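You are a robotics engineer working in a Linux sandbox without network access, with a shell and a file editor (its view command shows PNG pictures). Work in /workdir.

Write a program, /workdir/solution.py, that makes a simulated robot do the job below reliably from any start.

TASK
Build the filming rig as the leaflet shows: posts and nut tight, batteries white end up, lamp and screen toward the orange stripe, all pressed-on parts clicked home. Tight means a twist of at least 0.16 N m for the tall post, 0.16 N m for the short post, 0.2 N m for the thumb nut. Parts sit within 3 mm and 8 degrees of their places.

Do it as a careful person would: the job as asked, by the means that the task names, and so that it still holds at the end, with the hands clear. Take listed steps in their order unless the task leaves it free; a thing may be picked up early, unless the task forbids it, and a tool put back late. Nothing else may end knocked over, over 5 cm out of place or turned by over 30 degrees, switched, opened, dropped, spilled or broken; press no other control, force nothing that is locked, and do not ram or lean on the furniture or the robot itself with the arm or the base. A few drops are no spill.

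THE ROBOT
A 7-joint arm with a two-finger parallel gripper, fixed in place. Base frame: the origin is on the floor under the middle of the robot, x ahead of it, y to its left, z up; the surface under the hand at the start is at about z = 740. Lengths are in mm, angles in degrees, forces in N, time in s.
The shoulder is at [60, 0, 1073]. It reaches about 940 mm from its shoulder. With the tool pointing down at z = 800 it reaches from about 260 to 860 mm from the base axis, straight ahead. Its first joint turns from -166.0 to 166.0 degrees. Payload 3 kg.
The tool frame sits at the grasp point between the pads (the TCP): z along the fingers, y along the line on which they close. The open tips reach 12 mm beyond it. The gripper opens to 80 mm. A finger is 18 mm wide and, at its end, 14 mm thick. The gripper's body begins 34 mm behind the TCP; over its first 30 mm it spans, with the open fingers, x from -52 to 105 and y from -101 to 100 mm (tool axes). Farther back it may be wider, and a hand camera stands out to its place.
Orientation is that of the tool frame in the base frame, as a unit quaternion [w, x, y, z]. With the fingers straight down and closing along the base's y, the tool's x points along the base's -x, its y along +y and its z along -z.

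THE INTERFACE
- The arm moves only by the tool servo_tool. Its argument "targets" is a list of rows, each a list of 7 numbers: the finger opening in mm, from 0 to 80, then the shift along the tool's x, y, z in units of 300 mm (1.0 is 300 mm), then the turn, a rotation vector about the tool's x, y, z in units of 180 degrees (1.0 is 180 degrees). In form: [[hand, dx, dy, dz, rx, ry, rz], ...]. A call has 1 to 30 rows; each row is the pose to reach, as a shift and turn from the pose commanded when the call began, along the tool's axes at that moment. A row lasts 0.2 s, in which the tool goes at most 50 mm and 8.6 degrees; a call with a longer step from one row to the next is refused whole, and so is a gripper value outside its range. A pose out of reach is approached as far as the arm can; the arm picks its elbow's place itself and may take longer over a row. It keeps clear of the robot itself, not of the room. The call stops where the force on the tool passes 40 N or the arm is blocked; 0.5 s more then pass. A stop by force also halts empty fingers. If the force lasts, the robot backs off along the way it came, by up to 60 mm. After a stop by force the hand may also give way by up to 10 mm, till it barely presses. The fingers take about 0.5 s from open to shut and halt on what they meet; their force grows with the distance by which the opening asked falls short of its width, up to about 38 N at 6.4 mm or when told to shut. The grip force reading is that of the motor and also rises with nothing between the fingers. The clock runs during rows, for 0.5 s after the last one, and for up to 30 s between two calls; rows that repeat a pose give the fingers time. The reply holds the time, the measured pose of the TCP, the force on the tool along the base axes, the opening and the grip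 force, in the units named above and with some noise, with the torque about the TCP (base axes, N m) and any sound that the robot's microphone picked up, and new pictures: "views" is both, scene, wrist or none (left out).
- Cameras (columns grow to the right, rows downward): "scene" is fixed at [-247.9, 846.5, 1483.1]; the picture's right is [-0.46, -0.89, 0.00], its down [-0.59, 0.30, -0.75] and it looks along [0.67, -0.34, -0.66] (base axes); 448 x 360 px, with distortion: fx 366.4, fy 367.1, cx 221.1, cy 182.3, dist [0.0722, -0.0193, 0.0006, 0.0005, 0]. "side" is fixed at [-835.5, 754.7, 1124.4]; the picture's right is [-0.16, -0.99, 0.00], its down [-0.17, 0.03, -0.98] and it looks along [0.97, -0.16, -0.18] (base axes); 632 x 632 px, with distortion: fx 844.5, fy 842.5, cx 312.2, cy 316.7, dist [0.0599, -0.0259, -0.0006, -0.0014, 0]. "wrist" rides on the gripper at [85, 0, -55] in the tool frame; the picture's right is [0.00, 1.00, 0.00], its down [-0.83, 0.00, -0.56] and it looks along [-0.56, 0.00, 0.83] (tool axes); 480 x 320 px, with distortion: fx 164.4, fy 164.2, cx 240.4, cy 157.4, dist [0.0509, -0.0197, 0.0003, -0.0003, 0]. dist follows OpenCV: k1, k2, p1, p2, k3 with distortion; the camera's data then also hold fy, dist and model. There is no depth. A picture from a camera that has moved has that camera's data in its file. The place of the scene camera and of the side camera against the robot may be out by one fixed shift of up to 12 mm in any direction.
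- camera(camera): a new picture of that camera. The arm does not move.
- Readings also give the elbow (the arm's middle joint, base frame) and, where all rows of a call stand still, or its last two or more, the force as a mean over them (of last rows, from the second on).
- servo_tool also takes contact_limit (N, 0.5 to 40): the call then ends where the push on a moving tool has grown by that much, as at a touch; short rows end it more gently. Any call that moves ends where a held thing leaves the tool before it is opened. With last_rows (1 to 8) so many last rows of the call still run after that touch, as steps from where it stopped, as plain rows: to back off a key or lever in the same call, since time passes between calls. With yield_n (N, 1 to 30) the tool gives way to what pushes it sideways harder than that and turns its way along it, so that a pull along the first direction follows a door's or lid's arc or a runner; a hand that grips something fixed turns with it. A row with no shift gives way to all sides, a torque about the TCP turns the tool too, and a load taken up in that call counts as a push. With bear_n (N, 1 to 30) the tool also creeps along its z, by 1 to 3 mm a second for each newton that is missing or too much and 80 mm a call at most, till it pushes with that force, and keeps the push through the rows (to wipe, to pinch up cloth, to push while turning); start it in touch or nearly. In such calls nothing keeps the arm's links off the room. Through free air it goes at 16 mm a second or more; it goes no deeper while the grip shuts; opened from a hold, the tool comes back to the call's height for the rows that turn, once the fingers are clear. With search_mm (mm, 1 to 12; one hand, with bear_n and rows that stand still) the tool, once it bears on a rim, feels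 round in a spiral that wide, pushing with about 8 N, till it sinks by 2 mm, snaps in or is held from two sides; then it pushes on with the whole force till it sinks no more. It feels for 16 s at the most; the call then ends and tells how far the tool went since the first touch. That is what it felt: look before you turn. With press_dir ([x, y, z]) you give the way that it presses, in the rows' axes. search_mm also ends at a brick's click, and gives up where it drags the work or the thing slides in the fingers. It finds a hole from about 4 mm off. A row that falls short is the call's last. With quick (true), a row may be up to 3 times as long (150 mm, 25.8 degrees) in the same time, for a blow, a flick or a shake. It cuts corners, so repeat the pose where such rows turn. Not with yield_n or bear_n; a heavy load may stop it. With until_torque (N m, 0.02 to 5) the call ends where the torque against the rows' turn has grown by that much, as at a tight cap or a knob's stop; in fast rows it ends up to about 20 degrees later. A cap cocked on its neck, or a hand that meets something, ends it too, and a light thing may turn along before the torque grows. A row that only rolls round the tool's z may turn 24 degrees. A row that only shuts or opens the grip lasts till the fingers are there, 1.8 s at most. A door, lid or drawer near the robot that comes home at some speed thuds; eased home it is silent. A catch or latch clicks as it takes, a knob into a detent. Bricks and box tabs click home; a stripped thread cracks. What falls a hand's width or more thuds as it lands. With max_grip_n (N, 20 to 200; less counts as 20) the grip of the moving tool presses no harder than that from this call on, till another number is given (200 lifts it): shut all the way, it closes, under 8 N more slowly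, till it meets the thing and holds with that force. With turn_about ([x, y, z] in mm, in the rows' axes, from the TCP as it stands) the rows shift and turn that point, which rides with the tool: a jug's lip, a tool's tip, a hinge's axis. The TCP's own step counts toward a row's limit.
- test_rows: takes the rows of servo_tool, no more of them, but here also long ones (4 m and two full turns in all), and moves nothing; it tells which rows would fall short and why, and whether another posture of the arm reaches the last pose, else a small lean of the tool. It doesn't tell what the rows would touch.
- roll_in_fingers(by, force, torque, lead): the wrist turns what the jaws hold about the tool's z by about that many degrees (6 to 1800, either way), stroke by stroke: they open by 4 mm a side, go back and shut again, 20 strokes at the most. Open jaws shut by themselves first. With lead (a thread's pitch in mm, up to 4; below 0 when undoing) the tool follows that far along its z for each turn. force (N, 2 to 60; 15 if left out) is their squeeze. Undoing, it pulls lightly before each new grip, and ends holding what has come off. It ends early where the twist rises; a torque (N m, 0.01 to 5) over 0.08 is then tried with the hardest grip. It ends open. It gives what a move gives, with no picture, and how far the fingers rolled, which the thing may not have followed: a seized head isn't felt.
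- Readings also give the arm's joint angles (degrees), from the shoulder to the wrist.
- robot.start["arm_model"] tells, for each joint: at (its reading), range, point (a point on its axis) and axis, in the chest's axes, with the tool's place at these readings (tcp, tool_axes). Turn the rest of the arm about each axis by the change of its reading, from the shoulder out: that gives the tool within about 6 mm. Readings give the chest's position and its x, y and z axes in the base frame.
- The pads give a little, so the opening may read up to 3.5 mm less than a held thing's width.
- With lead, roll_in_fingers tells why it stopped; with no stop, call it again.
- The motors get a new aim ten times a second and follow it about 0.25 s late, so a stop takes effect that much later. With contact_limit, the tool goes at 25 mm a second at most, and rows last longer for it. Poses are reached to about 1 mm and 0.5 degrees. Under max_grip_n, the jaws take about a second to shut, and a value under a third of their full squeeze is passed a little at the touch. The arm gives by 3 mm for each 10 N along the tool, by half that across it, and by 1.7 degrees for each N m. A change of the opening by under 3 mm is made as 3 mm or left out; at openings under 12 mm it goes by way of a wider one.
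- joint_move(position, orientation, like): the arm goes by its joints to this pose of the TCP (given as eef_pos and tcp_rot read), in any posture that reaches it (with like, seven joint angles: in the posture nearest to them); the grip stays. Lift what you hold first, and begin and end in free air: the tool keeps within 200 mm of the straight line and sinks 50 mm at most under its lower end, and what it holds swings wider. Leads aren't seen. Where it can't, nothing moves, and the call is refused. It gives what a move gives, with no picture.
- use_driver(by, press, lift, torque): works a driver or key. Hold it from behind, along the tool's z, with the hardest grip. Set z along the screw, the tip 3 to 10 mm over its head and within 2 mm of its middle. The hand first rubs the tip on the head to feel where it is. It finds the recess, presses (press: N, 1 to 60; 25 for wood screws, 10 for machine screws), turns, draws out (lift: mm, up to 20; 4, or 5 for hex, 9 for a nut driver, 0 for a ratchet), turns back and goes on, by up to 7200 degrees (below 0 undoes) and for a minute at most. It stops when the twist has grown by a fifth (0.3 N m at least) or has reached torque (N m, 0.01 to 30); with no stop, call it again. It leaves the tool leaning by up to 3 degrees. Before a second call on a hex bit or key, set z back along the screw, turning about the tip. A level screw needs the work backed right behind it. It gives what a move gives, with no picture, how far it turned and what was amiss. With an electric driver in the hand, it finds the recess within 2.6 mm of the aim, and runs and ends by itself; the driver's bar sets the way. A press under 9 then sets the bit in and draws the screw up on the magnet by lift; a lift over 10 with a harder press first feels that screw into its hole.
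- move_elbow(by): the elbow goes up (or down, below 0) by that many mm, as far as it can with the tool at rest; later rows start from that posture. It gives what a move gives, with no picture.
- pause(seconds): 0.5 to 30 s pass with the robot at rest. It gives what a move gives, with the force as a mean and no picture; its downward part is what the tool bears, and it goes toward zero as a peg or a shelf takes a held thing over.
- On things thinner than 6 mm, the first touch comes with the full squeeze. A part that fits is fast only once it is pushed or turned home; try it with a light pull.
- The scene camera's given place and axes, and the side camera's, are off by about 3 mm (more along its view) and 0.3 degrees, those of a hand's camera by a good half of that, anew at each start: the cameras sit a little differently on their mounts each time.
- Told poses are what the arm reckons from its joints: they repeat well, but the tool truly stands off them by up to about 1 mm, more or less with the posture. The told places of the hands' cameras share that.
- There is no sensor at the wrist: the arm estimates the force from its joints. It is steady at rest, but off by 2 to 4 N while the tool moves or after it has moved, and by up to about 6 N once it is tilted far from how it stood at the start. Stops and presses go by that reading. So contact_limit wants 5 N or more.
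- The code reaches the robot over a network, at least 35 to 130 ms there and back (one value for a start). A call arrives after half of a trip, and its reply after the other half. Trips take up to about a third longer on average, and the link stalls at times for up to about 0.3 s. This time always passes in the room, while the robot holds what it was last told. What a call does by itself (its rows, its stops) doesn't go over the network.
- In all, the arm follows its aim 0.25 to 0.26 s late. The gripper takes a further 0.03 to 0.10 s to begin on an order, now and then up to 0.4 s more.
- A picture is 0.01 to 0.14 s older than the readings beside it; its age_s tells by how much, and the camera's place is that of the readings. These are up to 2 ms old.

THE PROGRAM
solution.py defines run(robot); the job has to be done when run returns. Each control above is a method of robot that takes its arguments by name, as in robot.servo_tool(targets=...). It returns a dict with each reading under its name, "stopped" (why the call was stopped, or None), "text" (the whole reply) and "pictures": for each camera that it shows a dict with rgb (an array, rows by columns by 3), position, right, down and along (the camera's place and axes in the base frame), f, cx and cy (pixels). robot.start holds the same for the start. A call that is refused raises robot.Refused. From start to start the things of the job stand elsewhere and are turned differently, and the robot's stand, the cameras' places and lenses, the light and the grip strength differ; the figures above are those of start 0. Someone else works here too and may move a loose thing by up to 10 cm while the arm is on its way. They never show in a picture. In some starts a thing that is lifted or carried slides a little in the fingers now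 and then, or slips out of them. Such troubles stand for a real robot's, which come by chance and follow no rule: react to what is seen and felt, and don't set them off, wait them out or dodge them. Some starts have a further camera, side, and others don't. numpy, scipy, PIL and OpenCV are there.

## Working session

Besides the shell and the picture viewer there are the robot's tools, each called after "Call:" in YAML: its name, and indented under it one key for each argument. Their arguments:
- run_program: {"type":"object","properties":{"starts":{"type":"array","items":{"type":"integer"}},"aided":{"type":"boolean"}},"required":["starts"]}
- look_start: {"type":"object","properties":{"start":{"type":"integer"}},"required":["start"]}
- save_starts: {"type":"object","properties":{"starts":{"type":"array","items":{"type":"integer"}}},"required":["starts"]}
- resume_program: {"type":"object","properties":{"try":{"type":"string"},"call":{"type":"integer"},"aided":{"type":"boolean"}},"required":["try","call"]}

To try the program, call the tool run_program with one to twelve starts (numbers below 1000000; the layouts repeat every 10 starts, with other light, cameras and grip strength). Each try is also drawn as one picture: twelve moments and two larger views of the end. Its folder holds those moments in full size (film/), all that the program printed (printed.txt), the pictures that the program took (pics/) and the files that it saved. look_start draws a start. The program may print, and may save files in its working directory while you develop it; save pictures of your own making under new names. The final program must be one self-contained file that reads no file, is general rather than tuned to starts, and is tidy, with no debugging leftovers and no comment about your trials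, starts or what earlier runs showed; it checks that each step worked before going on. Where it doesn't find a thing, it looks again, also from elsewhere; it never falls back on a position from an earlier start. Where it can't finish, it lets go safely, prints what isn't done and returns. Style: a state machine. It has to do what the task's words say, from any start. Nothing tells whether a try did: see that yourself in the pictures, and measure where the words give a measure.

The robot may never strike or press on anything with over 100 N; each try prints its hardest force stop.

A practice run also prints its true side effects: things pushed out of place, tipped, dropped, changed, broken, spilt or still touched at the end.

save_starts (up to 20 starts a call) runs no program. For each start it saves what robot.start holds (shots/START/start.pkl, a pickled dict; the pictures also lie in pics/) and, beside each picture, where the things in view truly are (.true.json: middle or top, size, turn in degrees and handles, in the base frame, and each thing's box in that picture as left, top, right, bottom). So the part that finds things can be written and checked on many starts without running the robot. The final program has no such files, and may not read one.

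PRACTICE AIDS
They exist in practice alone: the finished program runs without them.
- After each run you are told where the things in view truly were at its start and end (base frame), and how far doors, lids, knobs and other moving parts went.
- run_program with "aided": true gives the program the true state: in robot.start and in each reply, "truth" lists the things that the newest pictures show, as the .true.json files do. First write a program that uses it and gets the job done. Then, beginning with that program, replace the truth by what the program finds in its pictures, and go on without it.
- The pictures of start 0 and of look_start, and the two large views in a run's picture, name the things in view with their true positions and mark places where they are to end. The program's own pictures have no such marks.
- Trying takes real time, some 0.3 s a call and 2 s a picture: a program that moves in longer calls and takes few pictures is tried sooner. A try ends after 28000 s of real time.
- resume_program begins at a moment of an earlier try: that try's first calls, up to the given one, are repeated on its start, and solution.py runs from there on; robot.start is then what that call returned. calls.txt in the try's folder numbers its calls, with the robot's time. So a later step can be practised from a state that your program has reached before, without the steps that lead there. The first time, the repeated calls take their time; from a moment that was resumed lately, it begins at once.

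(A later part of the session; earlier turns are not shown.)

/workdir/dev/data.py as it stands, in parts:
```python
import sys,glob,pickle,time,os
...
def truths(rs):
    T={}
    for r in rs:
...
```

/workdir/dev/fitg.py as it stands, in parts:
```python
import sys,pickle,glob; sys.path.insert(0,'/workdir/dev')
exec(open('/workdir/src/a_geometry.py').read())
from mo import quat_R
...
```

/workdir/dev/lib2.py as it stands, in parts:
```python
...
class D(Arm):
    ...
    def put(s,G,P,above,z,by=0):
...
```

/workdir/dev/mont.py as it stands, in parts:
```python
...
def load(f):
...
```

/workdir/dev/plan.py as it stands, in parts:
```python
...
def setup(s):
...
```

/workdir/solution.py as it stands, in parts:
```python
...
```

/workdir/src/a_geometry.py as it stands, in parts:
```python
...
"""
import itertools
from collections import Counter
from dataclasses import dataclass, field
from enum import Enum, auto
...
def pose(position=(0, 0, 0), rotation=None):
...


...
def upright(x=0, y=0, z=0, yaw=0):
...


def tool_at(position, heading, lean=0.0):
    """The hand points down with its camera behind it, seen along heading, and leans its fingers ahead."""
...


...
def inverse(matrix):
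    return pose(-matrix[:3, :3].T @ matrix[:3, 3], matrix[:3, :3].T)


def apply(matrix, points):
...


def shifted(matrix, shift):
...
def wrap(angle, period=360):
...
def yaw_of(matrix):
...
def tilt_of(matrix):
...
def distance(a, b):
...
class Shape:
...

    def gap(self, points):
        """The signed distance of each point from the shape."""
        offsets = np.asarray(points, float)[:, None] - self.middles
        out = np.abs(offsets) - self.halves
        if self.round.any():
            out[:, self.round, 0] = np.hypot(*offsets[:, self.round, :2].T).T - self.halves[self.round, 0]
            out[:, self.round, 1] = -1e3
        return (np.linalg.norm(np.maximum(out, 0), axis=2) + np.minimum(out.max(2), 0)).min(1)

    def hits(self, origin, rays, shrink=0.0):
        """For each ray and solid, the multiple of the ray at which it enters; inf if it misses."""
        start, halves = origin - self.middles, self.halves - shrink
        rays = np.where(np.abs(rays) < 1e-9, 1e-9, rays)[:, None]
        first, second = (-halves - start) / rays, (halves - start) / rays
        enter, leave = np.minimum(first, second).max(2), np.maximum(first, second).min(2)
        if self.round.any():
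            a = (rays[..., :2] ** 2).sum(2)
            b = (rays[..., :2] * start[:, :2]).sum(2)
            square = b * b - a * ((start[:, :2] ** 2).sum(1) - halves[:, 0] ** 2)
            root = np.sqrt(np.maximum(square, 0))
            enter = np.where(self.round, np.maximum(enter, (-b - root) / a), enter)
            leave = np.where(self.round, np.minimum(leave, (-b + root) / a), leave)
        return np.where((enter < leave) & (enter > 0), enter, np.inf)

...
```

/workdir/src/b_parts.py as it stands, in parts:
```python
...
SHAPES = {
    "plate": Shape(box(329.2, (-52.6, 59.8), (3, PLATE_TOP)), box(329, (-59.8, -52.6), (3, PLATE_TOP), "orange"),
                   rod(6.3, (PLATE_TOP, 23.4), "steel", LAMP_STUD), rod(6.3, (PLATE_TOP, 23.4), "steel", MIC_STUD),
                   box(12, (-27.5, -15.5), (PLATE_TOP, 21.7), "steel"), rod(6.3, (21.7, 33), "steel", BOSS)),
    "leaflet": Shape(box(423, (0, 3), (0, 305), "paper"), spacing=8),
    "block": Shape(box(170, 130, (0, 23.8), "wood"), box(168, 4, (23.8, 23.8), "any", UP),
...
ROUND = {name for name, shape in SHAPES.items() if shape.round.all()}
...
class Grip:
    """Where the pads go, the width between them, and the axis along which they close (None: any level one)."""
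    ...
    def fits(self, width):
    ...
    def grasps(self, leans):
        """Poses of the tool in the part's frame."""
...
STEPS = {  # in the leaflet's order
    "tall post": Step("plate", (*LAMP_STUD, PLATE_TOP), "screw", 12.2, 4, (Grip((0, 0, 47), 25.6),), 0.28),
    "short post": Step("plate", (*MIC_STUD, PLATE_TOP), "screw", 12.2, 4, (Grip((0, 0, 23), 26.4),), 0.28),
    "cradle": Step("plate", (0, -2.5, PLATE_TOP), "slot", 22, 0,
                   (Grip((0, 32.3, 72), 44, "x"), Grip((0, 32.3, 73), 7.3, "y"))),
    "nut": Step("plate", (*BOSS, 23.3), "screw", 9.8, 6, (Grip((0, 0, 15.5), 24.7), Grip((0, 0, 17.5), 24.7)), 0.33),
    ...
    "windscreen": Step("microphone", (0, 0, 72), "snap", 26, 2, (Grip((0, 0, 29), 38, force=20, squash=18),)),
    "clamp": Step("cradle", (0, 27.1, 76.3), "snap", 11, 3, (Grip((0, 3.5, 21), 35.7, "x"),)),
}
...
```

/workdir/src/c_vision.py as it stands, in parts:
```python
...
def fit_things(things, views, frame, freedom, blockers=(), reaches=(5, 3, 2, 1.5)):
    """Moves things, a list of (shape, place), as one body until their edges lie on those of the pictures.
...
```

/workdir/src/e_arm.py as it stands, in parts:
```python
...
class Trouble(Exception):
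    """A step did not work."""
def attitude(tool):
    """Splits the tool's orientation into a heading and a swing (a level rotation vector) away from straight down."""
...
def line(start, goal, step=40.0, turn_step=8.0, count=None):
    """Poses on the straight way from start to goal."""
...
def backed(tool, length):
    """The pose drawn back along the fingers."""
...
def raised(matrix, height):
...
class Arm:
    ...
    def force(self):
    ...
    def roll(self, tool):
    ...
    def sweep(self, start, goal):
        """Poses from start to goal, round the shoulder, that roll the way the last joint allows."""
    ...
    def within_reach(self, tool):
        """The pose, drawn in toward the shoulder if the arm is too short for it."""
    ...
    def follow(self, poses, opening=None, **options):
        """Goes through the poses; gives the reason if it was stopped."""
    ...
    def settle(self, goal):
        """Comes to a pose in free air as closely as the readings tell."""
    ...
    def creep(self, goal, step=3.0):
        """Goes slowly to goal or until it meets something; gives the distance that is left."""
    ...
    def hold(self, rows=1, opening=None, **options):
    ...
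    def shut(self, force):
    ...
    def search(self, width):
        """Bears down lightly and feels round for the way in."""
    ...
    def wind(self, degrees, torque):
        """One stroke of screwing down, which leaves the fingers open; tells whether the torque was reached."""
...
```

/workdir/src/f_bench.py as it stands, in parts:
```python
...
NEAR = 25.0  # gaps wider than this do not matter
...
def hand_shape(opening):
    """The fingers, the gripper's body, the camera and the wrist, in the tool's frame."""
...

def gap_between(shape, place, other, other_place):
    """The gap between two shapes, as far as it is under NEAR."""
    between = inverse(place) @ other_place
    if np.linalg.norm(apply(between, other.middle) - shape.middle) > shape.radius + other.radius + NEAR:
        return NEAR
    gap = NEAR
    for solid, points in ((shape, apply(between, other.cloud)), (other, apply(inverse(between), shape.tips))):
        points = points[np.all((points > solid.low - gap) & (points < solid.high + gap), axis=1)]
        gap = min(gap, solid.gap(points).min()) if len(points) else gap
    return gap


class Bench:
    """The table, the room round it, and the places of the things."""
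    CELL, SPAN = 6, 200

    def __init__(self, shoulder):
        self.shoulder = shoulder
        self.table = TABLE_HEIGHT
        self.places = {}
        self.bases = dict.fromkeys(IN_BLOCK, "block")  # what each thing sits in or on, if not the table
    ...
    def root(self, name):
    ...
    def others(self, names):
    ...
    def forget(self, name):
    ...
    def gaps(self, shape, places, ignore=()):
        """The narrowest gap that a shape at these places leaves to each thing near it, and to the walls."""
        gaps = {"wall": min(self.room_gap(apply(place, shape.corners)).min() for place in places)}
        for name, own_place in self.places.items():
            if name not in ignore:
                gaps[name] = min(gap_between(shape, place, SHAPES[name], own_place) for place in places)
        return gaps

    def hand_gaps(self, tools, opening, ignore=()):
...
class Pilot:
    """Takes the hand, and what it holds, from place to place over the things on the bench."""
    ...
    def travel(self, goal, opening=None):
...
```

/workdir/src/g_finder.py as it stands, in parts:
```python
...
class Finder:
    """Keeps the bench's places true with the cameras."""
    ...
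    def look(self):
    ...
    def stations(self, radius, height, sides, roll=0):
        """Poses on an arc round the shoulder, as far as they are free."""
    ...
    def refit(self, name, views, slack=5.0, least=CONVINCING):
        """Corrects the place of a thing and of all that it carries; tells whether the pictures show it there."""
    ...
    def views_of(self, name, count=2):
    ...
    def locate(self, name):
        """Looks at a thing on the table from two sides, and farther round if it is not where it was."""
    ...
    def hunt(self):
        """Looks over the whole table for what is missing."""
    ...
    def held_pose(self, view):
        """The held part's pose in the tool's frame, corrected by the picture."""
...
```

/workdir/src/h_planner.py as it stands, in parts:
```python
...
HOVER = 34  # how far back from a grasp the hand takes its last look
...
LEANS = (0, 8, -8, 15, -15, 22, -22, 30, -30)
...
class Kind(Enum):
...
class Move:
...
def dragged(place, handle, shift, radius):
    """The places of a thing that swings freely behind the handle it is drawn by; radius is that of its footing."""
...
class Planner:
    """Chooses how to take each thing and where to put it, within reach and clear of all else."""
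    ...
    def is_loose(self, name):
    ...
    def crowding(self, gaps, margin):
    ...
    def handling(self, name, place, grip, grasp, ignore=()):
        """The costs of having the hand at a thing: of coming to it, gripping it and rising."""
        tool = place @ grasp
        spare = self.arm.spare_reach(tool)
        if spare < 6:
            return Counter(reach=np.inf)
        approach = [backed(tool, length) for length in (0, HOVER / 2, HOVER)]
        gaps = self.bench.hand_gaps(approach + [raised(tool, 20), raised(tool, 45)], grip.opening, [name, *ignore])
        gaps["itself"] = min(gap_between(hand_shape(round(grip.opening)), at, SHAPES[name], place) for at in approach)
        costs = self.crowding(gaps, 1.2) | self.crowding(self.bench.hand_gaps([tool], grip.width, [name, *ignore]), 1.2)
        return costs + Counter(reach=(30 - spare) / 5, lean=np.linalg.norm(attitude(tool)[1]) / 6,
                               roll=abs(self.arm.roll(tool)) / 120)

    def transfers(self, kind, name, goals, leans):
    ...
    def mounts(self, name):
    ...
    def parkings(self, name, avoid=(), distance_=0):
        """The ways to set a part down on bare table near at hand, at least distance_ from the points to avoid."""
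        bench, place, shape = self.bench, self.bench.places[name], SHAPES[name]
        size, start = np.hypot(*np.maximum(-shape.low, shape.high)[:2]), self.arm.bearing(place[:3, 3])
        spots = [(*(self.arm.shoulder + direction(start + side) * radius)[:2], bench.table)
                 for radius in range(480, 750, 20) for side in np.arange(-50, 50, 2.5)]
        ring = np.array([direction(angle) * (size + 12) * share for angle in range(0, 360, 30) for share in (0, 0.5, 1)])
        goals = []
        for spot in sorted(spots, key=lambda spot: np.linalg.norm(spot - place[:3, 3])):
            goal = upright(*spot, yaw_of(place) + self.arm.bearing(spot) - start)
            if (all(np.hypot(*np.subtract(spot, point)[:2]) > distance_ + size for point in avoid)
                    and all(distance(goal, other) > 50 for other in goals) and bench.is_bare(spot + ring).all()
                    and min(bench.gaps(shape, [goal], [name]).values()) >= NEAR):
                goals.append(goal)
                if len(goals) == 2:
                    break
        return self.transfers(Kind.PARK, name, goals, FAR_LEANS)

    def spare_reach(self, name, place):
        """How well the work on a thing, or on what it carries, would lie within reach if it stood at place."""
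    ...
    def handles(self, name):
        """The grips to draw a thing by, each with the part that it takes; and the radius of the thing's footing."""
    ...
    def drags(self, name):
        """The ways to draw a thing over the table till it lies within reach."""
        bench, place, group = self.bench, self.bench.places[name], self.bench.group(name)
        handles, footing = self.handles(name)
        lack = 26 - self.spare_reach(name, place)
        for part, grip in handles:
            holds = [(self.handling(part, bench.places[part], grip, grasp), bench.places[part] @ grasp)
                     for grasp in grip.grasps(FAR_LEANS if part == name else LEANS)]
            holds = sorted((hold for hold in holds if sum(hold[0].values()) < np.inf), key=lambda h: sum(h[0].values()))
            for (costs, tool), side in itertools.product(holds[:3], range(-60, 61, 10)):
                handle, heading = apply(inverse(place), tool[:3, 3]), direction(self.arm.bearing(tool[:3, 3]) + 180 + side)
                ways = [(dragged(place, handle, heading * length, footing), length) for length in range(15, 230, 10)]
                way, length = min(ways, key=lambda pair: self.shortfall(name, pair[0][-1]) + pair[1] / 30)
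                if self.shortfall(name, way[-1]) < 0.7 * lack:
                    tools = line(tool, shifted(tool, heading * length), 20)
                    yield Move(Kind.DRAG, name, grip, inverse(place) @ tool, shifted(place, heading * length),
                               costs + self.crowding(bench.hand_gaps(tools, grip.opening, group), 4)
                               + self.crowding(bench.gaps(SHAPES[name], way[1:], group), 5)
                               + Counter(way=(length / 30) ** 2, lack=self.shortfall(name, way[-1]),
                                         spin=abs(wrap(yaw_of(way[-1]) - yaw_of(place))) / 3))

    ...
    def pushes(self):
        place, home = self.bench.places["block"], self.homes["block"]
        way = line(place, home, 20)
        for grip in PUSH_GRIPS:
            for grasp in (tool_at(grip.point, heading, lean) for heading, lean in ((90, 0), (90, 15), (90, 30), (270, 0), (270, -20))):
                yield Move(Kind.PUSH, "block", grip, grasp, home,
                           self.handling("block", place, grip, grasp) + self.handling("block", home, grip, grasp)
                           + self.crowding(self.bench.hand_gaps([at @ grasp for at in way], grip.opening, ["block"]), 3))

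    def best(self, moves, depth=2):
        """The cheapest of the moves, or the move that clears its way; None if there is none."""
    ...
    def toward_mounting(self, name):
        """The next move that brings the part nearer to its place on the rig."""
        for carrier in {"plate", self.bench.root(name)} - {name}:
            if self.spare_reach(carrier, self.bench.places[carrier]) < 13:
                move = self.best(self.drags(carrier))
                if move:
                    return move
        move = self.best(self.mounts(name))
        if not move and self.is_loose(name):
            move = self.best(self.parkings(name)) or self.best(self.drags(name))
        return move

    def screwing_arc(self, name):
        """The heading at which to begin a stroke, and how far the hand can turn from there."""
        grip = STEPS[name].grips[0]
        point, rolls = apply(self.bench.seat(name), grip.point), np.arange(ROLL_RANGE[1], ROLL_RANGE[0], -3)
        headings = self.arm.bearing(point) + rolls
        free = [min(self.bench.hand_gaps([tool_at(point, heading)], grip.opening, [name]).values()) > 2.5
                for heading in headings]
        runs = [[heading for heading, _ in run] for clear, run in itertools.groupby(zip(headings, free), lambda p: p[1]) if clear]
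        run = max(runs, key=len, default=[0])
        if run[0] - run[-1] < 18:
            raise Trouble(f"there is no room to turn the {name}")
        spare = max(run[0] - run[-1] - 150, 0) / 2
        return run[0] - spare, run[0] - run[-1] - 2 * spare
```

```bash
cd /workdir; python3 - <<'EOF'
p='/workdir/src/a_geometry.py'; s=open(p).read()
a=s.index('    def gap(self'); b=s.index('    def hits(')
s=s[:a]+'''    def gap(self, points):
        """The signed distance of each point from the shape."""
        offsets = np.asarray(points, float).T[:, None] - self.middles.T[..., None]
        x, y, z = np.abs(offsets) - self.halves.T[..., None]
        x[self.round], y[self.round] = np.hypot(*offsets[:2, self.round]) - self.halves[self.round, :1], -1e3
        outside = np.sqrt(np.maximum(x, 0) ** 2 + np.maximum(y, 0) ** 2 + np.maximum(z, 0) ** 2)
        return (outside + np.minimum(np.maximum(np.maximum(x, y), z), 0)).min(0)

'''+s[b:]
s=s.replace('''    return pose(-matrix[:3, :3].T @ matrix[:3, 3], matrix[:3, :3].T)''','''    return cv2.invert(matrix)[1]''')
open(p,'w').write(s)
p='/workdir/src/f_bench.py'; s=open(p).read()
a=s.index('def gap_between'); b=s.index('class Bench')
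s=s[:a]+'''def gap_between(shape, places, other, other_place):
    """The narrowest gap between a shape at these places and another one, as far as it is under NEAR."""
    between = np.linalg.inv(places) @ other_place
    middles = between[:, :3, :3] @ other.middle + between[:, :3, 3]
    between = between[shape.gap(middles) < other.radius + NEAR]
    gap = NEAR
    for solid, points, poses in ((other, shape.tips, np.linalg.inv(between)), (shape, other.cloud, between)):
        x, y, z = inside = np.hstack(poses[:, :3, :3] @ points.T + poses[:, :3, 3:]) if len(poses) else np.zeros((3, 0))
        low, high = solid.low - gap, solid.high + gap
        near = (x > low[0]) & (x < high[0]) & (y > low[1]) & (y < high[1]) & (z > low[2]) & (z < high[2])
        gap = solid.gap(inside.T[near]).min(initial=gap)
    return gap


'''+s[b:]
s=s.replace("min(gap_between(shape, place, SHAPES[name], own_place) for place in places)","gap_between(shape, places, SHAPES[name], own_place)")
s=s.replace('''        for name, own_place in self.places.items():
            if name not in ignore:
''','''        middles = np.array([apply(place, shape.middle) for place in places])
        for name, own_place in self.places.items():
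            apart = np.linalg.norm(middles - apply(own_place, SHAPES[name].middle), axis=1).min()
            if name not in ignore and apart < shape.radius + SHAPES[name].radius + NEAR:
''')
open(p,'w').write(s)
p='/workdir/src/h_planner.py'; s=open(p).read()
s=s.replace("min(gap_between(hand_shape(round(grip.opening)), at, SHAPES[name], place) for at in approach)","gap_between(hand_shape(round(grip.opening)), approach, SHAPES[name], place)")
s=s.replace('''        costs = self.crowding(gaps, 1.2) | self.crowding(self.bench.hand_gaps([tool], grip.width, [name, *ignore]), 1.2)
''','''        costs = self.crowding(gaps, 1.2)
        if np.inf not in costs.values():
            costs |= self.crowding(self.bench.hand_gaps([tool], grip.width, [name, *ignore]), 1.2)
''')
open(p,'w').write(s)
EOF
cat > /tmp/q.py <<'EOF'
__name__='x'
exec(open('/workdir/dev/plan.py').read())
fm=lambda c:{k:round(float(v),1) for k,v in c.items() if v>1}
arm,b=setup(28); pl=Planner(arm,b); n='cradle'; P=b.places[n]
for g in NEAR_GRIPS[n]:
  for gr in g.grasps((15,22,30,38,46,-15,-22,-30,-38,-46)):
    s=arm.spare_reach(P@gr)
    if s>0: print(g.point,round(attitude(gr)[0]),attitude(gr)[1].round(),round(s),round(arm.roll(P@gr)),fm(pl.handling(n,P,g,gr)),{k:round(v,1) for k,v in b.hand_gaps([P@gr],g.opening).items() if v<5})
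for m in sorted(pl.drags(n),key=lambda m:m.cost)[:3]: print(fm(m.costs))
EOF
export OMP_NUM_THREADS=1 OPENBLAS_NUM_THREADS=1; python3 /tmp/q.py | cut -c1-420
```

```text
(0, 0, 18) 90 [38. -0.  0.] 7 -25 {'table': inf, 'reach': 4.6, 'lean': 6.3} {'table': np.float64(-11.3)}
(0, 0, 18) 90 [46. -0.  0.] 13 -25 {'table': inf, 'reach': 3.4, 'lean': 7.7} {'table': np.float64(-27.1)}
(0, 0, 18) -90 [38. -0.  0.] 7 155 {'table': 3.2, 'reach': 4.6, 'lean': 6.3, 'roll': 1.3} {'table': np.float64(3.0)}
(0, 0, 18) -90 [46. -0.  0.] 13 155 {'table': 3.0, 'reach': 3.4, 'lean': 7.7, 'roll': 1.3} {'table': np.float64(3.2)}
(0, -22, 18) 90 [22. -0.  0.] 3 -25 {'reach': inf} {'table': np.float64(3.5)}
(0, -22, 18) 90 [30. -0.  0.] 16 -25 {'table': 3.1, 'reach': 2.8, 'lean': 5.0} {'table': np.float64(3.1)}
(0, -22, 18) 90 [38. -0.  0.] 26 -25 {'table': inf, 'lean': 6.3} {'table': np.float64(-11.3)}
(0, -22, 18) 90 [46. -0.  0.] 32 -25 {'table': inf, 'lean': 7.7} {'table': np.float64(-27.1)}
(0, -22, 18) -90 [22. -0.  0.] 3 155 {'reach': inf} {'cradle': np.float64(-3.0), 'table': np.float64(3.5)}
(0, -22, 18) -90 [30. -0.  0.] 16 155 {'table': 3.1, 'reach': 2.8, 'lean': 5.0, 'roll': 1.3} {'table': np.float64(3.1)}
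(0, -22, 18) -90 [38. -0.  0.] 26 155 {'table': 3.2, 'lean': 6.3, 'roll': 1.3} {'table': np.float64(3.0)}
(0, -22, 18) -90 [46. -0.  0.] 32 155 {'table': 3.0, 'lean': 7.7, 'roll': 1.3} {'table': np.float64(3.2)}
{'table': inf, 'reach': 3.4, 'lean': 7.7, 'roll': 1.3, 'way': 56.2, 'lack': 30.8}
{'table': inf, 'reach': 3.4, 'lean': 7.7, 'roll': 1.3, 'way': 51.4}
{'table': inf, 'reach': 3.4, 'lean': 7.7, 'roll': 1.3, 'way': 34.0}
```

```bash
cd /workdir; sed -i 's/bench.hand_gaps(tools, grip.opening, group), 4)/bench.hand_gaps(tools, grip.opening, group), 2.5)/; s/grip.opening, \["block"\]), 3))/grip.opening, ["block"]), 2.5))/' src/h_planner.py
export OMP_NUM_THREADS=1 OPENBLAS_NUM_THREADS=1; (python3 dev/plan.py 20 21 23 25 28 > /tmp/a.txt 2>&1 &  python3 dev/plan.py 22 27 24 26 29 >/tmp/b.txt 2>&1; wait); cat /tmp/a.txt /tmp/b.txt | sed 's/arc 150; //g'
```

```text
20 MOUNT tall post l8; MOUNT cradle l30; arc 57; DRAG lamp 115 l30 yaw -0; DRAG block 65 l0{'spin': 5} yaw 15; MOUNT left battery l0{'lamp': 4}; MOUNT right battery l0{'lamp': 4}; MOUNT filter l0{'itself': 4}; MOUNT cover l0; PARK clamp 53 l0; PARK clamp 0 l0; PARK clamp 0 l0; PARK clamp 0 l0; PARK clamp 0 l0; PARK clamp 0 l0; PARK clamp 0 l0; FAIL loop clamp 31s
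21 DRAG plate 65 l30{'itself': 4, 'spin': 4} yaw 12; MOUNT cradle l15; arc 63; DRAG lamp 125 l30{'tall post': 7} yaw -0; PARK windscreen 124 l0; DRAG block 95 l8 yaw 1; MOUNT left battery l0{'lamp': 4}; MOUNT right battery l0{'lamp': 4}; MOUNT filter l0{'itself': 4}; MOUNT cover l0; PARK clamp 50 l0; PARK clamp 54 l0; PARK clamp 52 l0; PARK clamp 50 l0; PARK clamp 0 l0; PARK clamp 0 l0; PARK clamp 0 l0; FAIL loop clamp 32s
23 MOUNT cradle l22; arc 57; DRAG lamp 115 l22 yaw 0; DRAG block 115 l8{'spin': 9} yaw 27; MOUNT left battery l0{'lamp': 4}; MOUNT right battery l0{'lamp': 4}; MOUNT filter l0{'itself': 4}; MOUNT cover l0; PARK clamp 38 l0; PARK clamp 0 l0; PARK clamp 0 l0; PARK clamp 0 l0; PARK clamp 0 l0; PARK clamp 0 l0; PARK clamp 0 l0; FAIL loop clamp 21s
25 DRAG plate 25 l8 yaw 3; MOUNT cradle l30; arc 63; DRAG lamp 105 l30 yaw 0; DRAG block 85 l8 yaw -0; MOUNT left battery l0{'lamp': 4}; MOUNT right battery l0{'lamp': 4}; MOUNT filter l0{'itself': 4}; MOUNT cover l0; PARK clamp 54 l0; PARK clamp 60 l0; PARK clamp 50 l0; PARK clamp 0 l0; PARK clamp 0 l0; PARK clamp 0 l0; PARK clamp 0 l0; FAIL loop clamp 29s
28 DRAG cradle 125 l30{'table': 7} yaw 0; arc 54; DRAG lamp 85 l30 yaw 0; PARK windscreen 114 l0; DRAG block 75 l8 yaw -2; MOUNT left battery l0{'lamp': 4}; MOUNT right battery l0{'lamp': 4}; MOUNT filter l0{'itself': 4}; MOUNT cover l0; PARK clamp 53 l0; PARK clamp 52 l0; PARK clamp 50 l0; PARK clamp 0 l0; PARK clamp 0 l0; PARK clamp 0 l0; PARK clamp 0 l0; FAIL loop clamp 33s
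22 MOUNT tall post l30; arc 60; PARK cover 173 l22{'table': 6}; DRAG lamp 105 l15{'tall post': 6} yaw -0; DRAG block 45 l8 yaw 2; MOUNT left battery l0{'lamp': 4}; MOUNT right battery l0{'lamp': 4}; MOUNT filter l0{'itself': 4}; MOUNT cover l0; PARK clamp 46 l0; PARK clamp 50 l0; PARK clamp 0 l0; PARK clamp 0 l0; PARK clamp 0 l0; PARK clamp 0 l0; PARK clamp 0 l0; FAIL loop clamp 30s
27 MOUNT short post l15; arc 69; MOUNT left battery l0{'lamp': 4}; MOUNT right battery l0{'lamp': 4}; MOUNT filter l0{'itself': 4}; MOUNT cover l0; PARK clamp 49 l0; PARK clamp 59 l0; PARK clamp 0 l0; PARK clamp 0 l0; PARK clamp 0 l0; PARK clamp 0 l0; PARK clamp 0 l0; FAIL loop clamp 17s
24 MOUNT tall post l30; arc 144; arc 54; DRAG lamp 145 l30 yaw -0; DRAG block 65 l8 yaw 3; MOUNT left battery l0{'lamp': 4}; MOUNT right battery l0{'lamp': 4}; MOUNT filter l0{'itself': 4}; FAIL cover 21s
26 DRAG plate 45 l15 yaw 6; arc 138; arc 54; DRAG lamp 85 l15 yaw -0; PARK windscreen 116 l0; DRAG block 65 l8 yaw 1; MOUNT left battery l0{'lamp': 4}; MOUNT right battery l0{'lamp': 4}; MOUNT filter l0{'itself': 4}; MOUNT cover l0; PARK clamp 53 l0; PARK clamp 0 l0; PARK clamp 0 l0; PARK clamp 0 l0; PARK clamp 0 l0; PARK clamp 0 l0; PARK clamp 0 l0; FAIL loop clamp 36s
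29 DRAG plate 55 l22{'itself': 4} yaw 9; MOUNT tall post l8; MOUNT cradle l30; arc 54; DRAG lamp 105 l38{'itself': 4} yaw 0; DRAG block 75 l0{'spin': 6} yaw 17; MOUNT left battery l0{'lamp': 4}; MOUNT right battery l0{'lamp': 4}; MOUNT filter l0{'itself': 4}; MOUNT cover l0; PARK clamp 49 l0; PARK clamp 0 l0; PARK clamp 0 l0; PARK clamp 0 l0; PARK clamp 0 l0; PARK clamp 0 l0; PARK clamp 0 l0; FAIL loop clamp 28s
```

```bash
cd /workdir; python3 - <<'EOF'
p='/workdir/src/b_parts.py'; s=open(p).read()
s=s.replace('''11, 3, (Grip((0, 3.5, 21), 35.7, "x"),)),''','''11, 3, (Grip((0, 0, 17), 27.8, "y"), Grip((0, 3.5, 21), 35.7, "x"))),''')
open(p,'w').write(s)
p='/workdir/src/h_planner.py'; s=open(p).read()
s=s.replace("yaw_of(place))) / 3))","yaw_of(place))) / 1.5))")
s=s.replace("all(distance(goal, other) > 50 for other in goals)","all(distance(goal, other) > 50 for other in (place, *goals))")
s=s.replace('''        move = self.best(self.mounts(name))
        if not move and self.is_loose(name):
            move = self.best(self.parkings(name)) or self.best(self.drags(name))
        return move
''','''        move = self.best(self.mounts(name))
        if move and move.kind is Kind.MOUNT:
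            for other in self.hemmed_in(move):
                return self.best(self.parkings(other, [move.goal[:3, 3]], 150)) or move
        if not move and self.is_loose(name):
            move = self.best(self.parkings(name)) or self.best(self.drags(name))
        return move

    def can_take(self, name):
        return any(sum(self.handling(name, self.bench.places[name], grip, grasp).values()) < np.inf
                   for grip in STEPS[name].grips for grasp in grip.grasps(LEANS))

    def hemmed_in(self, move):
        """The loose parts that can be taken now, but no longer once the move is made."""
        future = Planner(self.arm, copy.copy(self.bench))
        future.bench.places = {**self.bench.places, move.name: move.goal}
        future.bench.bases = {**self.bench.bases, move.name: STEPS[move.name].base}
        return [name for name, place in future.bench.places.items() if future.is_loose(name)
                and distance(place, move.goal) < 220 and not future.can_take(name) and self.can_take(name)]
''')
open(p,'w').write(s)
p='/workdir/src/a_geometry.py'; s=open(p).read()
s=s.replace("import itertools\n","import copy\nimport itertools\n").replace("import dataclass, field","import dataclass")
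open(p,'w').write(s)
EOF
cat > src/i_builder.py <<'EOF'


# ---------------------------------------------------------------- the job

MOST_MOVES = 12  # toward any one part
MOST_TROUBLES = 5  # with any one part


class State(Enum):
    SURVEY = auto()
    PLAN = auto()
    APPROACH = auto()
    GRIP = auto()
    SLIDE = auto()
    CARRY = auto()
    SET_DOWN = auto()
    ALIGN = auto()
    INSERT = auto()
    PRESS = auto()
    RELEASE = auto()
    SCREW = auto()
    CHECK = auto()
    RECOVER = auto()
    FINISH = auto()
    DONE = auto()


class Builder:
    """The state machine. Each state is the method of its name, which gives the next state or raises Trouble."""

    def __init__(self, robot):
        self.arm = Arm(robot)
        self.bench = Bench(self.arm.shoulder)
        self.pilot = Pilot(self.arm, self.bench)
        self.finder = Finder(self.arm, self.bench, self.pilot)
        self.planner = Planner(self.arm, self.bench)
        self.done = []
        self.moves, self.troubles = Counter(), Counter()
        self.move = None
        self.origin = None  # where the held part came from, and what carried it there

    @property
    def part(self):
        """The part whose turn it is."""
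        return next((name for name in STEPS if name not in self.done), "block")

    def run(self, state=State.SURVEY):
        while state is not State.DONE:
            try:
                entering(self, state)  #dev
                state = getattr(self, state.name.lower())()
            except (Trouble, self.arm.robot.Refused) as trouble:
                print(f"{self.part}, {state.name.lower()}: {trouble}")
                self.troubles[self.part] += 1
                state = State.DONE if state is State.FINISH else State.RECOVER

    def survey(self):
        self.finder.survey()
        return State.PLAN

    def plan(self):
        bench, planner = self.bench, self.planner
        if bench.missing:
            self.finder.hunt()
        for name in ("plate", "block"):
            if name in bench.places:
                planner.homes.setdefault(name, bench.places[name])
        if any(name not in bench.places for name in ("plate", "leaflet", self.part)):
            raise Trouble("not found: " + ", ".join(bench.missing))
        if self.part in STEPS:
            self.move = planner.toward_mounting(self.part)
        elif distance(bench.places["block"], planner.homes["block"]) > 25:
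            self.move = planner.best(planner.pushes())
        else:
            return State.FINISH
        self.moves[self.part] += 1
        if not self.move or self.moves[self.part] > MOST_MOVES:
            raise Trouble("no way to go on was found")
        log("MOVE", self.move.kind.name, self.move.name, self.move.grip.point, "lean %.0f" % np.linalg.norm(attitude(self.move.grasp)[1]), {k: round(float(v)) for k, v in self.move.costs.items() if v > 2})  #dev
        return State.APPROACH

    def approach(self):
        """Comes to the thing and makes sure that it still stands there."""
        move, bench = self.move, self.bench
        self.pilot.travel(backed(bench.places[move.name] @ move.grasp, HOVER), move.grip.opening)
        before = bench.places[move.name]
        if not self.finder.refit(bench.root(move.name), [self.finder.look()]) or distance(before, bench.places[move.name]) > 8:
            self.finder.locate(bench.root(move.name))
            return State.PLAN
        return State.GRIP

    def grip(self):
        arm, move = self.arm, self.move
        tool = self.bench.places[move.name] @ move.grasp
        arm.settle(backed(tool, HOVER - 6))
        if arm.creep(tool, 4) > 3:
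            raise Trouble(f"the fingers met something on their way to the {move.name}")
        if move.kind is not Kind.PUSH:
            arm.shut(move.grip.force)
            log("gripped", arm.width, (inverse(tool) @ arm.tool)[:3, 3].round(1), arm.force.round())  #dev
            if not move.grip.fits(arm.width):
                raise Trouble(f"the fingers did not get the {move.name}")
        return State.SLIDE if move.kind in (Kind.DRAG, Kind.PUSH) else State.CARRY

    def slide(self):
        """Draws or pushes a thing over the table, and looks where it came to stand."""
        arm, bench, move = self.arm, self.bench, self.move
        place, start = bench.places[move.name], arm.tool
        lift = 2.0 if move.name in STEPS else 0.0
        stopped = arm.follow([raised(arm.aim, lift), *line(raised(arm.aim, lift), raised(move.goal @ move.grasp, lift), 6, 2)])
        log("slid", stopped, arm.force.round(), arm.width)  #dev
        shift = (arm.tool[:3, 3] - start[:3, 3]) * (1, 1, 0)
        arm.follow([raised(arm.aim if move.kind is Kind.PUSH else arm.tool, -lift)])
        if move.kind is Kind.DRAG:
            reached = dragged(place, move.grasp[:3, 3], shift, self.planner.handles(move.name)[1])[-1]
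        else:
            reached = shifted(move.goal, place[:3, 3] + shift - move.goal[:3, 3])
        bench.move(move.name, reached @ inverse(place))
        self.let_go()
        self.finder.locate(move.name)
        return State.PLAN

    def carry(self):
        arm, bench, move = self.arm, self.bench, self.move
        place = bench.places[move.name]
        slip = (inverse(place @ move.grasp) @ arm.tool)[:3, 3] * (1, 0, 1)
        self.origin = place, bench.bases.get(move.name)
        self.pilot.load = move.name, shifted(inverse(move.grasp), -slip)
        bench.forget(move.name)
        arm.fly([arm.within_reach(tool) for tool in line(arm.aim, raised(arm.aim, 30), 5)])
        self.check_hold()
        self.pilot.load = move.name, self.finder.held_pose(self.finder.look())
        step = STEPS[move.name]
        above = pose((*step.shy[:2], step.entry + 10)) if move.kind is Kind.MOUNT else pose(12 * Z)
        self.pilot.travel(self.tool_for(move.goal @ above))
        self.check_hold()
        return State.ALIGN if move.kind is Kind.MOUNT else State.SET_DOWN

    def tool_for(self, place):
        return place @ inverse(self.pilot.load[1])

    def check_hold(self):
        if not self.move.grip.fits(self.arm.width):
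            raise Trouble(f"the {self.move.name} left the fingers")

    def let_go(self):
        self.arm.hold(1, self.move.grip.opening)
        self.pilot.load = None
        self.arm.fly([self.arm.within_reach(tool) for tool in line(self.arm.aim, backed(self.arm.aim, HOVER), 10)])

    def set_down(self):
        name, goal = self.move.name, self.move.goal
        self.pilot.load = name, self.finder.held_pose(self.finder.look())
        self.arm.settle(self.tool_for(raised(goal, 6)))
        self.arm.creep(self.tool_for(raised(goal, -0.5)), 1.5)
        self.bench.put(name, goal)
        self.let_go()
        return State.PLAN

    def align(self):
        """Over its seat, finds how the part lies in the fingers and where its base stands."""
        bench, move = self.bench, self.move
        base, view = STEPS[move.name].base, self.finder.look()
        self.pilot.load = move.name, self.finder.held_pose(view)
        before = bench.places[base]
        if not self.finder.refit("plate", [view], 2):
            raise Trouble("the rig is not where it was")
        if base not in ROUND and base != "plate":
            self.finder.refit(base, [view], 0.7)
        move.goal = bench.places[base] @ inverse(before) @ move.goal
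        return State.INSERT

    def insert(self):
        arm, move, step = self.arm, self.move, STEPS[self.move.name]
        seated = self.tool_for(move.goal)
        arm.settle(raised(seated, step.entry + 3))
        self.check_hold()
        goal = raised(seated, step.rest - 1)
        arm.creep(goal, 2.5)
        log("lowered", (inverse(move.goal) @ arm.tool @ self.pilot.load[1])[:3, 3].round(1), arm.force.round())  #dev
        for width in (3, 5):
            if arm.tool[2, 3] - goal[2, 3] > 5.5:
                arm.search(width)
                log("searched", (inverse(move.goal) @ arm.tool @ self.pilot.load[1])[:3, 3].round(1), arm.force.round(), arm.reading["stopped"][:70] if arm.reading["stopped"] else "")  #dev
                arm.creep(raised(arm.aim, min(goal[2, 3] - arm.tool[2, 3], 0)), 2.5)
        self.check_hold()
        if arm.tool[2, 3] - goal[2, 3] > 5.5:
            raise Trouble(f"the {move.name} did not go in")
        return State.PRESS if step.joint == "snap" else State.RELEASE

    def press(self):
        """Presses deeper and deeper, as the arm gives, until the part clicks."""
        arm, snaps = self.arm, self.arm.snaps
        seated = raised(arm.aim, self.tool_for(self.move.goal)[2, 3] - arm.aim[2, 3])
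        for depth in np.arange(3, 18, 2.0):
            arm.follow(line(arm.aim, raised(seated, -depth), 2))
            log("pressed", depth, "%.1f" % (arm.tool[2, 3] - seated[2, 3]), arm.force.round(), arm.reading.get("heard"))  #dev
            if arm.snaps > snaps or arm.force[2] > 30:
                break
        arm.follow([raised(arm.aim, arm.tool[2, 3] - arm.aim[2, 3])])
        if arm.snaps == snaps:
            raise Trouble(f"the {self.move.name} did not click")
        return State.RELEASE

    def release(self):
        name, step = self.move.name, STEPS[self.move.name]
        self.bench.put(name, self.bench.seat(name), step.base)
        if step.joint == "screw":
            self.arm.hold(1, self.move.grip.opening)
            self.pilot.load = None
            return State.SCREW
        self.let_go()
        return State.CHECK

    def screw(self):
        """Winds the part down stroke by stroke, until it has twice taken the full torque."""
        arm, name, step = self.arm, self.move.name, STEPS[self.move.name]
        grip, (heading, arc) = step.grips[0], self.planner.screwing_arc(name)
        point, turned, tight = apply(self.bench.seat(name), grip.point), 0, 0
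        if arm.tool[2, 2] > -0.998 or not 0 <= (heading - attitude(arm.tool)[0]) % 360 <= arc:
            self.let_go()
            self.pilot.travel(tool_at(point + HOVER * Z, heading), grip.opening)
            arm.settle(tool_at(point + HOVER * Z, heading))
            if arm.creep(tool_at(point + step.rest * Z, heading)) > 3:
                raise Trouble(f"the fingers met something on their way to the {name}")
        while tight < 2:
            if turned > 360 * (step.rest + 5) / LEAD:
                raise Trouble(f"the {name} does not get tight")
            height = 0 if tight else max(step.rest - turned * LEAD / 360, 0.5)
            arm.fly(arm.sweep(arm.aim, tool_at(point + height * Z, heading)), grip.opening)
            tight = tight + 1 if arm.wind(arc, step.torque) else 0
            turned += arm.reading["fingers rolled"]
            log("wound", round(turned), tight, (arm.tool[:3, 3] - point).round(1), arm.force.round(), arm.reading.get("strokes"), str(arm.reading["stopped"])[:60], quiet=not tight)  #dev
        self.let_go()
        return State.CHECK

    def check(self):
        """Looks whether the part sits in its seat."""
        bench, name = self.bench, self.move.name
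        views = self.finder.views_of(name)
        self.finder.refit("plate", views, 2)
        seat = bench.seat(name)
        fit = fit_things([(SHAPES[name], seat)], views, seat, (1.5, 1.5, 3, 0, 0, 0 if name in ROUND else 4), bench.others([name]))
        log("CHECK", name, told(fit, seat, seat), off(name, fit.motion @ seat))  #dev
        if name not in ROUND and fit.evidence > CONVINCING:
            error = inverse(seat) @ fit.motion @ seat
            bench.put(name, seat @ upright(*error[:2, 3], 0, yaw_of(error)), STEPS[name].base)
        self.done.append(name)
        return State.PLAN

    def recover(self):
        halt()  #dev
        return State.FINISH

    def finish(self):
        self.pilot.travel(self.finder.stations(520, 340, (0, 10, -10))[0], 80)
        left = [name for name in STEPS if name not in self.done]
        print("Not done: " + ", ".join(left) if left else "The rig is built.")
        return State.DONE


def run(robot):
    Builder(robot).run()
EOF
cat > dev/hooks.py <<'EOF'
# development hooks: logging, truth comparison, state snapshots
import pickle,os,sys,time,glob
NAMES={'rig plate':'plate','phone cradle':'cradle','smartphone':'phone','lamp filter':'filter','thumb nut':'nut','video lamp':'lamp','battery cover':'cover','top clamp':'clamp','microphone holder':'holder','parts block':'block'}
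DEV=dict(truth=[],robot=None,t0=time.time(),last=None)
def ncall(): return DEV['robot']._n-1+DEV.get('offset',0)
def log(*a,quiet=False):
    with open('log.txt','a') as f: print('#%d'%ncall(),*a,file=f)
def saw(reading,view):
    DEV['truth']=reading.get('truth') or []
    pickle.dump(reading,open('v%04d.pkl'%ncall(),'wb'))
def show(P): return '%s yaw %.1f tilt %.1f'%(P[:3,3].round(1),yaw_of(P),tilt_of(P))
def off(name,P):
    key='battery' if 'battery' in name and name!='cover' else name
    c=[t for t in DEV['truth'] if NAMES.get(t['name'],t['name'])==key]
    if not c: return ''
    m=apply(P,SHAPES[name].middle); t=min(c,key=lambda t:np.linalg.norm(m-t['centre']))
    return 'ERR(%.1f %.1f %.1f%s%s)'%(*(m-t['centre']),'' if name in ROUND else ' y%.1f'%wrap(yaw_of(P)-t['yaw'],180),' t%d/%.0f'%(t['tilt'],tilt_of(P)) if t['tilt'] or tilt_of(P)>1 else '')
def told(fit,place,frame=None):
    F=pose(place[:3,3]) if frame is None else frame; D=inverse(F)@fit.motion@F
    return 's%.2f n%d c%.2f d(%.1f %.1f %.1f|%.1f %.1f %.1f)'%(fit.support,fit.seen,fit.colour,*D[:3,3],*Rotation.from_matrix(D[:3,:3]).as_rotvec(degrees=True))
class Halt(Exception): pass
def halt(): raise Halt()
def snapshot(b,state):
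    d=dict(state=state.name,call=ncall())
    for k in ('arm','bench','pilot','finder','planner',''):
        o=getattr(b,k) if k else b
        d[k]={a:v for a,v in vars(o).items() if a not in('arm','bench','pilot','finder','planner','robot','cells','move','reading')}
    d['move']=b.move and {**vars(b.move),'kind':b.move.kind.name,'grip':vars(b.move.grip)}
    d['tint']=b.finder.tint
    pickle.dump(d,open('s%04d_%s.pkl'%(ncall(),state.name),'wb'))
def restore(b,f):
    d=pickle.load(open(f,'rb'))
    for k in ('arm','bench','pilot','finder','planner',''): vars(getattr(b,k) if k else b).update(d[k])
    m=d['move']; b.move=m and Move(**{**m,'kind':Kind[m['kind']],'grip':Grip(**m['grip'])})
    return State[d['state']]
def entering(b,state):
    snapshot(b,state)
    if state.name in('PLAN','RECOVER','FINISH'): log('==',state.name,b.part,'real %.0fs'%(time.time()-DEV['t0']),'sim %.0f'%b.arm.reading['time'])
    if state.name=='PLAN' and b.part==DEV.get('until'): halt()
def dev_run(robot,resume=None,until=None):
    DEV.update(robot=robot,until=until)
    global print
    import builtins
    def print(*a,**k):
        builtins.print(*a,**k)
        if 'file' not in k: log('PRINT',*a)
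    try:
        if resume:
            Finder.__init__=lambda s,a,b,p:vars(s).update(arm=a,bench=b,pilot=p)
            b=Builder(robot); st=restore(b,resume); DEV['offset']=pickle.load(open(resume,'rb'))['call']+1; b.run(st)
        else: Builder(robot).run()
    except Halt: print('halted')
EOF
cat > dev/mk.py <<'EOF'
# python3 dev/mk.py dev [resume.pkl|-] [until]   |   python3 dev/mk.py final
import sys,glob,os
src=''.join(open(f).read() for f in sorted(glob.glob('/workdir/src/[a-z]_*.py')))
if sys.argv[1]=='final':
    out='\n'.join(l for l in src.split('\n') if not l.rstrip().endswith('#dev'))
else:
    resume=sys.argv[2] if len(sys.argv)>2 and sys.argv[2]!='-' else None
    out=src+'\n\n'+open('/workdir/dev/hooks.py').read()+'\ndef run(robot): dev_run(robot,%r,%r)\n'%(resume and os.path.abspath(resume),sys.argv[3] if len(sys.argv)>3 else None)
open('/workdir/solution.py','w').write(out); compile(out,'solution.py','exec')
EOF
sed -i 's/^NAMES=/def log(*a,**k): pass\nNAMES=/' dev/data.py
python3 dev/mk.py dev; export OMP_NUM_THREADS=1 OPENBLAS_NUM_THREADS=1; (python3 dev/plan.py 23 21 > /tmp/a.txt 2>&1 &  python3 dev/plan.py 24 27 >/tmp/b.txt 2>&1; wait); cat /tmp/a.txt /tmp/b.txt | sed 's/arc 150; //g; s/MOUNT [a-z ]* l0[^;]*; //g'
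```

```text
23 MOUNT cradle l22; arc 57; DRAG lamp 115 l22 yaw 0; DRAG block 135 l15 yaw -0; PUSH block 135 l0; plate moved 0 26s
21 DRAG plate 65 l30{'itself': 4, 'spin': 8} yaw 12; MOUNT cradle l15; arc 63; DRAG lamp 125 l30{'tall post': 7} yaw -0; PARK windscreen 124 l0; DRAG block 95 l8 yaw 1; PUSH block 95 l0; plate moved 43 33s
24 PARK cover 137 l0; MOUNT tall post l30; arc 144; arc 54; DRAG lamp 115 l30 yaw 0; DRAG block 65 l8 yaw 3; PUSH block 65 l0; plate moved 0 24s
27 MOUNT short post l15; arc 69; plate moved 0 14s
```

Call:
run_program:
  starts: [7,1]
  aided: true

```text
start 7: the program ran to its end; ended at 1033 s after 291 calls; force stops 0; side effects: none; picture: runs/027_start7/film.png
truly, at the start (base frame, mm): rig plate middle [660.0, 150.0, 757.0], turned -90.0 degrees; phone cradle middle [604.0, 525.0, 788.0], turned -86.0 degrees; smartphone middle [804.0, -194.0, 781.0], turned -59.0 degrees; microphone middle [751.0, -285.0, 795.0], turned -59.0 degrees; lamp filter middle [763.0, -219.0, 790.0], turned -59.0 degrees; battery middle [694.0, -191.0, 770.0], turned -59.0 degrees; battery middle [720.0, -233.0, 770.0], turned -59.0 degrees; tall post middle [602.0, 363.0, 776.0], turned 99.0 degrees; short post middle [386.0, 18.0, 764.0], turned 84.0 degrees; thumb nut middle [475.0, 265.0, 749.0], turned 78.0 degrees; video lamp middle [675.0, 383.0, 777.0], turned -106.0 degrees; battery cover middle [497.0, 347.0, 749.0], turned -123.0 degrees; top clamp middle [542.0, 236.0, 751.0], turned -107.0 degrees; microphone holder middle [536.0, -109.0, 762.0], turned -85.0 degrees; windscreen middle [410.0, -151.0, 762.0], turned -70.0 degrees; parts block middle [763.0, -219.0, 752.0], turned -59.0 degrees
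truly, at the end (base frame, mm): rig plate middle [660.0, 151.0, 757.0], turned -90.0 degrees; phone cradle middle [657.0, 151.0, 799.0], turned -90.0 degrees; smartphone middle [804.0, -194.0, 781.0], turned -59.0 degrees; microphone middle [751.0, -285.0, 795.0], turned -59.0 degrees; lamp filter middle [763.0, -219.0, 790.0], turned -59.0 degrees; battery middle [694.0, -191.0, 770.0], turned -59.0 degrees; battery middle [720.0, -233.0, 770.0], turned -59.0 degrees; tall post middle [670.0, 286.0, 788.0], turned 100.0 degrees; short post middle [669.0, 16.0, 775.0], turned 84.0 degrees; thumb nut middle [638.0, 151.0, 772.0], turned 177.0 degrees; video lamp middle [675.0, 383.0, 777.0], turned -106.0 degrees; battery cover middle [497.0, 347.0, 749.0], turned -123.0 degrees; top clamp middle [542.0, 236.0, 751.0], turned -107.0 degrees; microphone holder middle [536.0, -109.0, 762.0], turned -85.0 degrees; windscreen middle [410.0, -151.0, 762.0], turned -70.0 degrees; leaflet middle [859.0, 162.0, 873.0], turned -92.0 degrees
nut, screw: the nut does not get tight
halted

start 1: the program ran to its end; ended at 710 s after 214 calls; force stops 0; side effects: none; picture: runs/027_start1/film.png
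truly, at the start (base frame, mm): rig plate middle [515.0, 620.0, 757.0], turned -61.0 degrees; phone cradle middle [151.0, 801.0, 788.0], turned -86.0 degrees; smartphone middle [813.0, 439.0, 781.0], turned -51.0 degrees; microphone middle [772.0, 342.0, 795.0], turned -51.0 degrees; lamp filter middle [775.0, 409.0, 790.0], turned -51.0 degrees; battery middle [703.0, 427.0, 770.0], turned -51.0 degrees; battery middle [734.0, 388.0, 770.0], turned -51.0 degrees; tall post middle [252.0, 750.0, 776.0], turned 121.0 degrees; short post middle [422.0, 368.0, 764.0], turned 156.0 degrees; thumb nut middle [331.0, 487.0, 749.0], turned 156.0 degrees; video lamp middle [378.0, 834.0, 777.0], turned -52.0 degrees; battery cover middle [201.0, 653.0, 749.0], turned -44.0 degrees; top clamp middle [431.0, 498.0, 751.0], turned -63.0 degrees; microphone holder middle [605.0, 401.0, 762.0], turned -29.0 degrees; windscreen middle [710.0, 293.0, 762.0], turned -10.0 degrees
truly, at the end (base frame, mm): rig plate middle [505.0, 585.0, 757.0], turned -51.0 degrees; phone cradle middle [151.0, 801.0, 788.0], turned -86.0 degrees; smartphone middle [813.0, 439.0, 781.0], turned -51.0 degrees; microphone middle [772.0, 342.0, 795.0], turned -51.0 degrees; lamp filter middle [775.0, 409.0, 790.0], turned -51.0 degrees; battery middle [703.0, 427.0, 770.0], turned -51.0 degrees; battery middle [734.0, 388.0, 770.0], turned -51.0 degrees; tall post middle [427.0, 695.0, 788.0], turned 100.0 degrees; short post middle [598.0, 487.0, 775.0], turned 149.0 degrees; thumb nut middle [331.0, 487.0, 749.0], turned 156.0 degrees; video lamp middle [378.0, 834.0, 777.0], turned -52.0 degrees; battery cover middle [201.0, 653.0, 749.0], turned -44.0 degrees; top clamp middle [431.0, 498.0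, 751.0], turned -63.0 degrees; microphone holder middle [605.0, 401.0, 762.0], turned -29.0 degrees; windscreen middle [710.0, 293.0, 762.0], turned -10.0 degrees; parts block middle [775.0, 409.0, 752.0], turned -51.0 degrees
short post, screw: the short post does not get tight
halted
```

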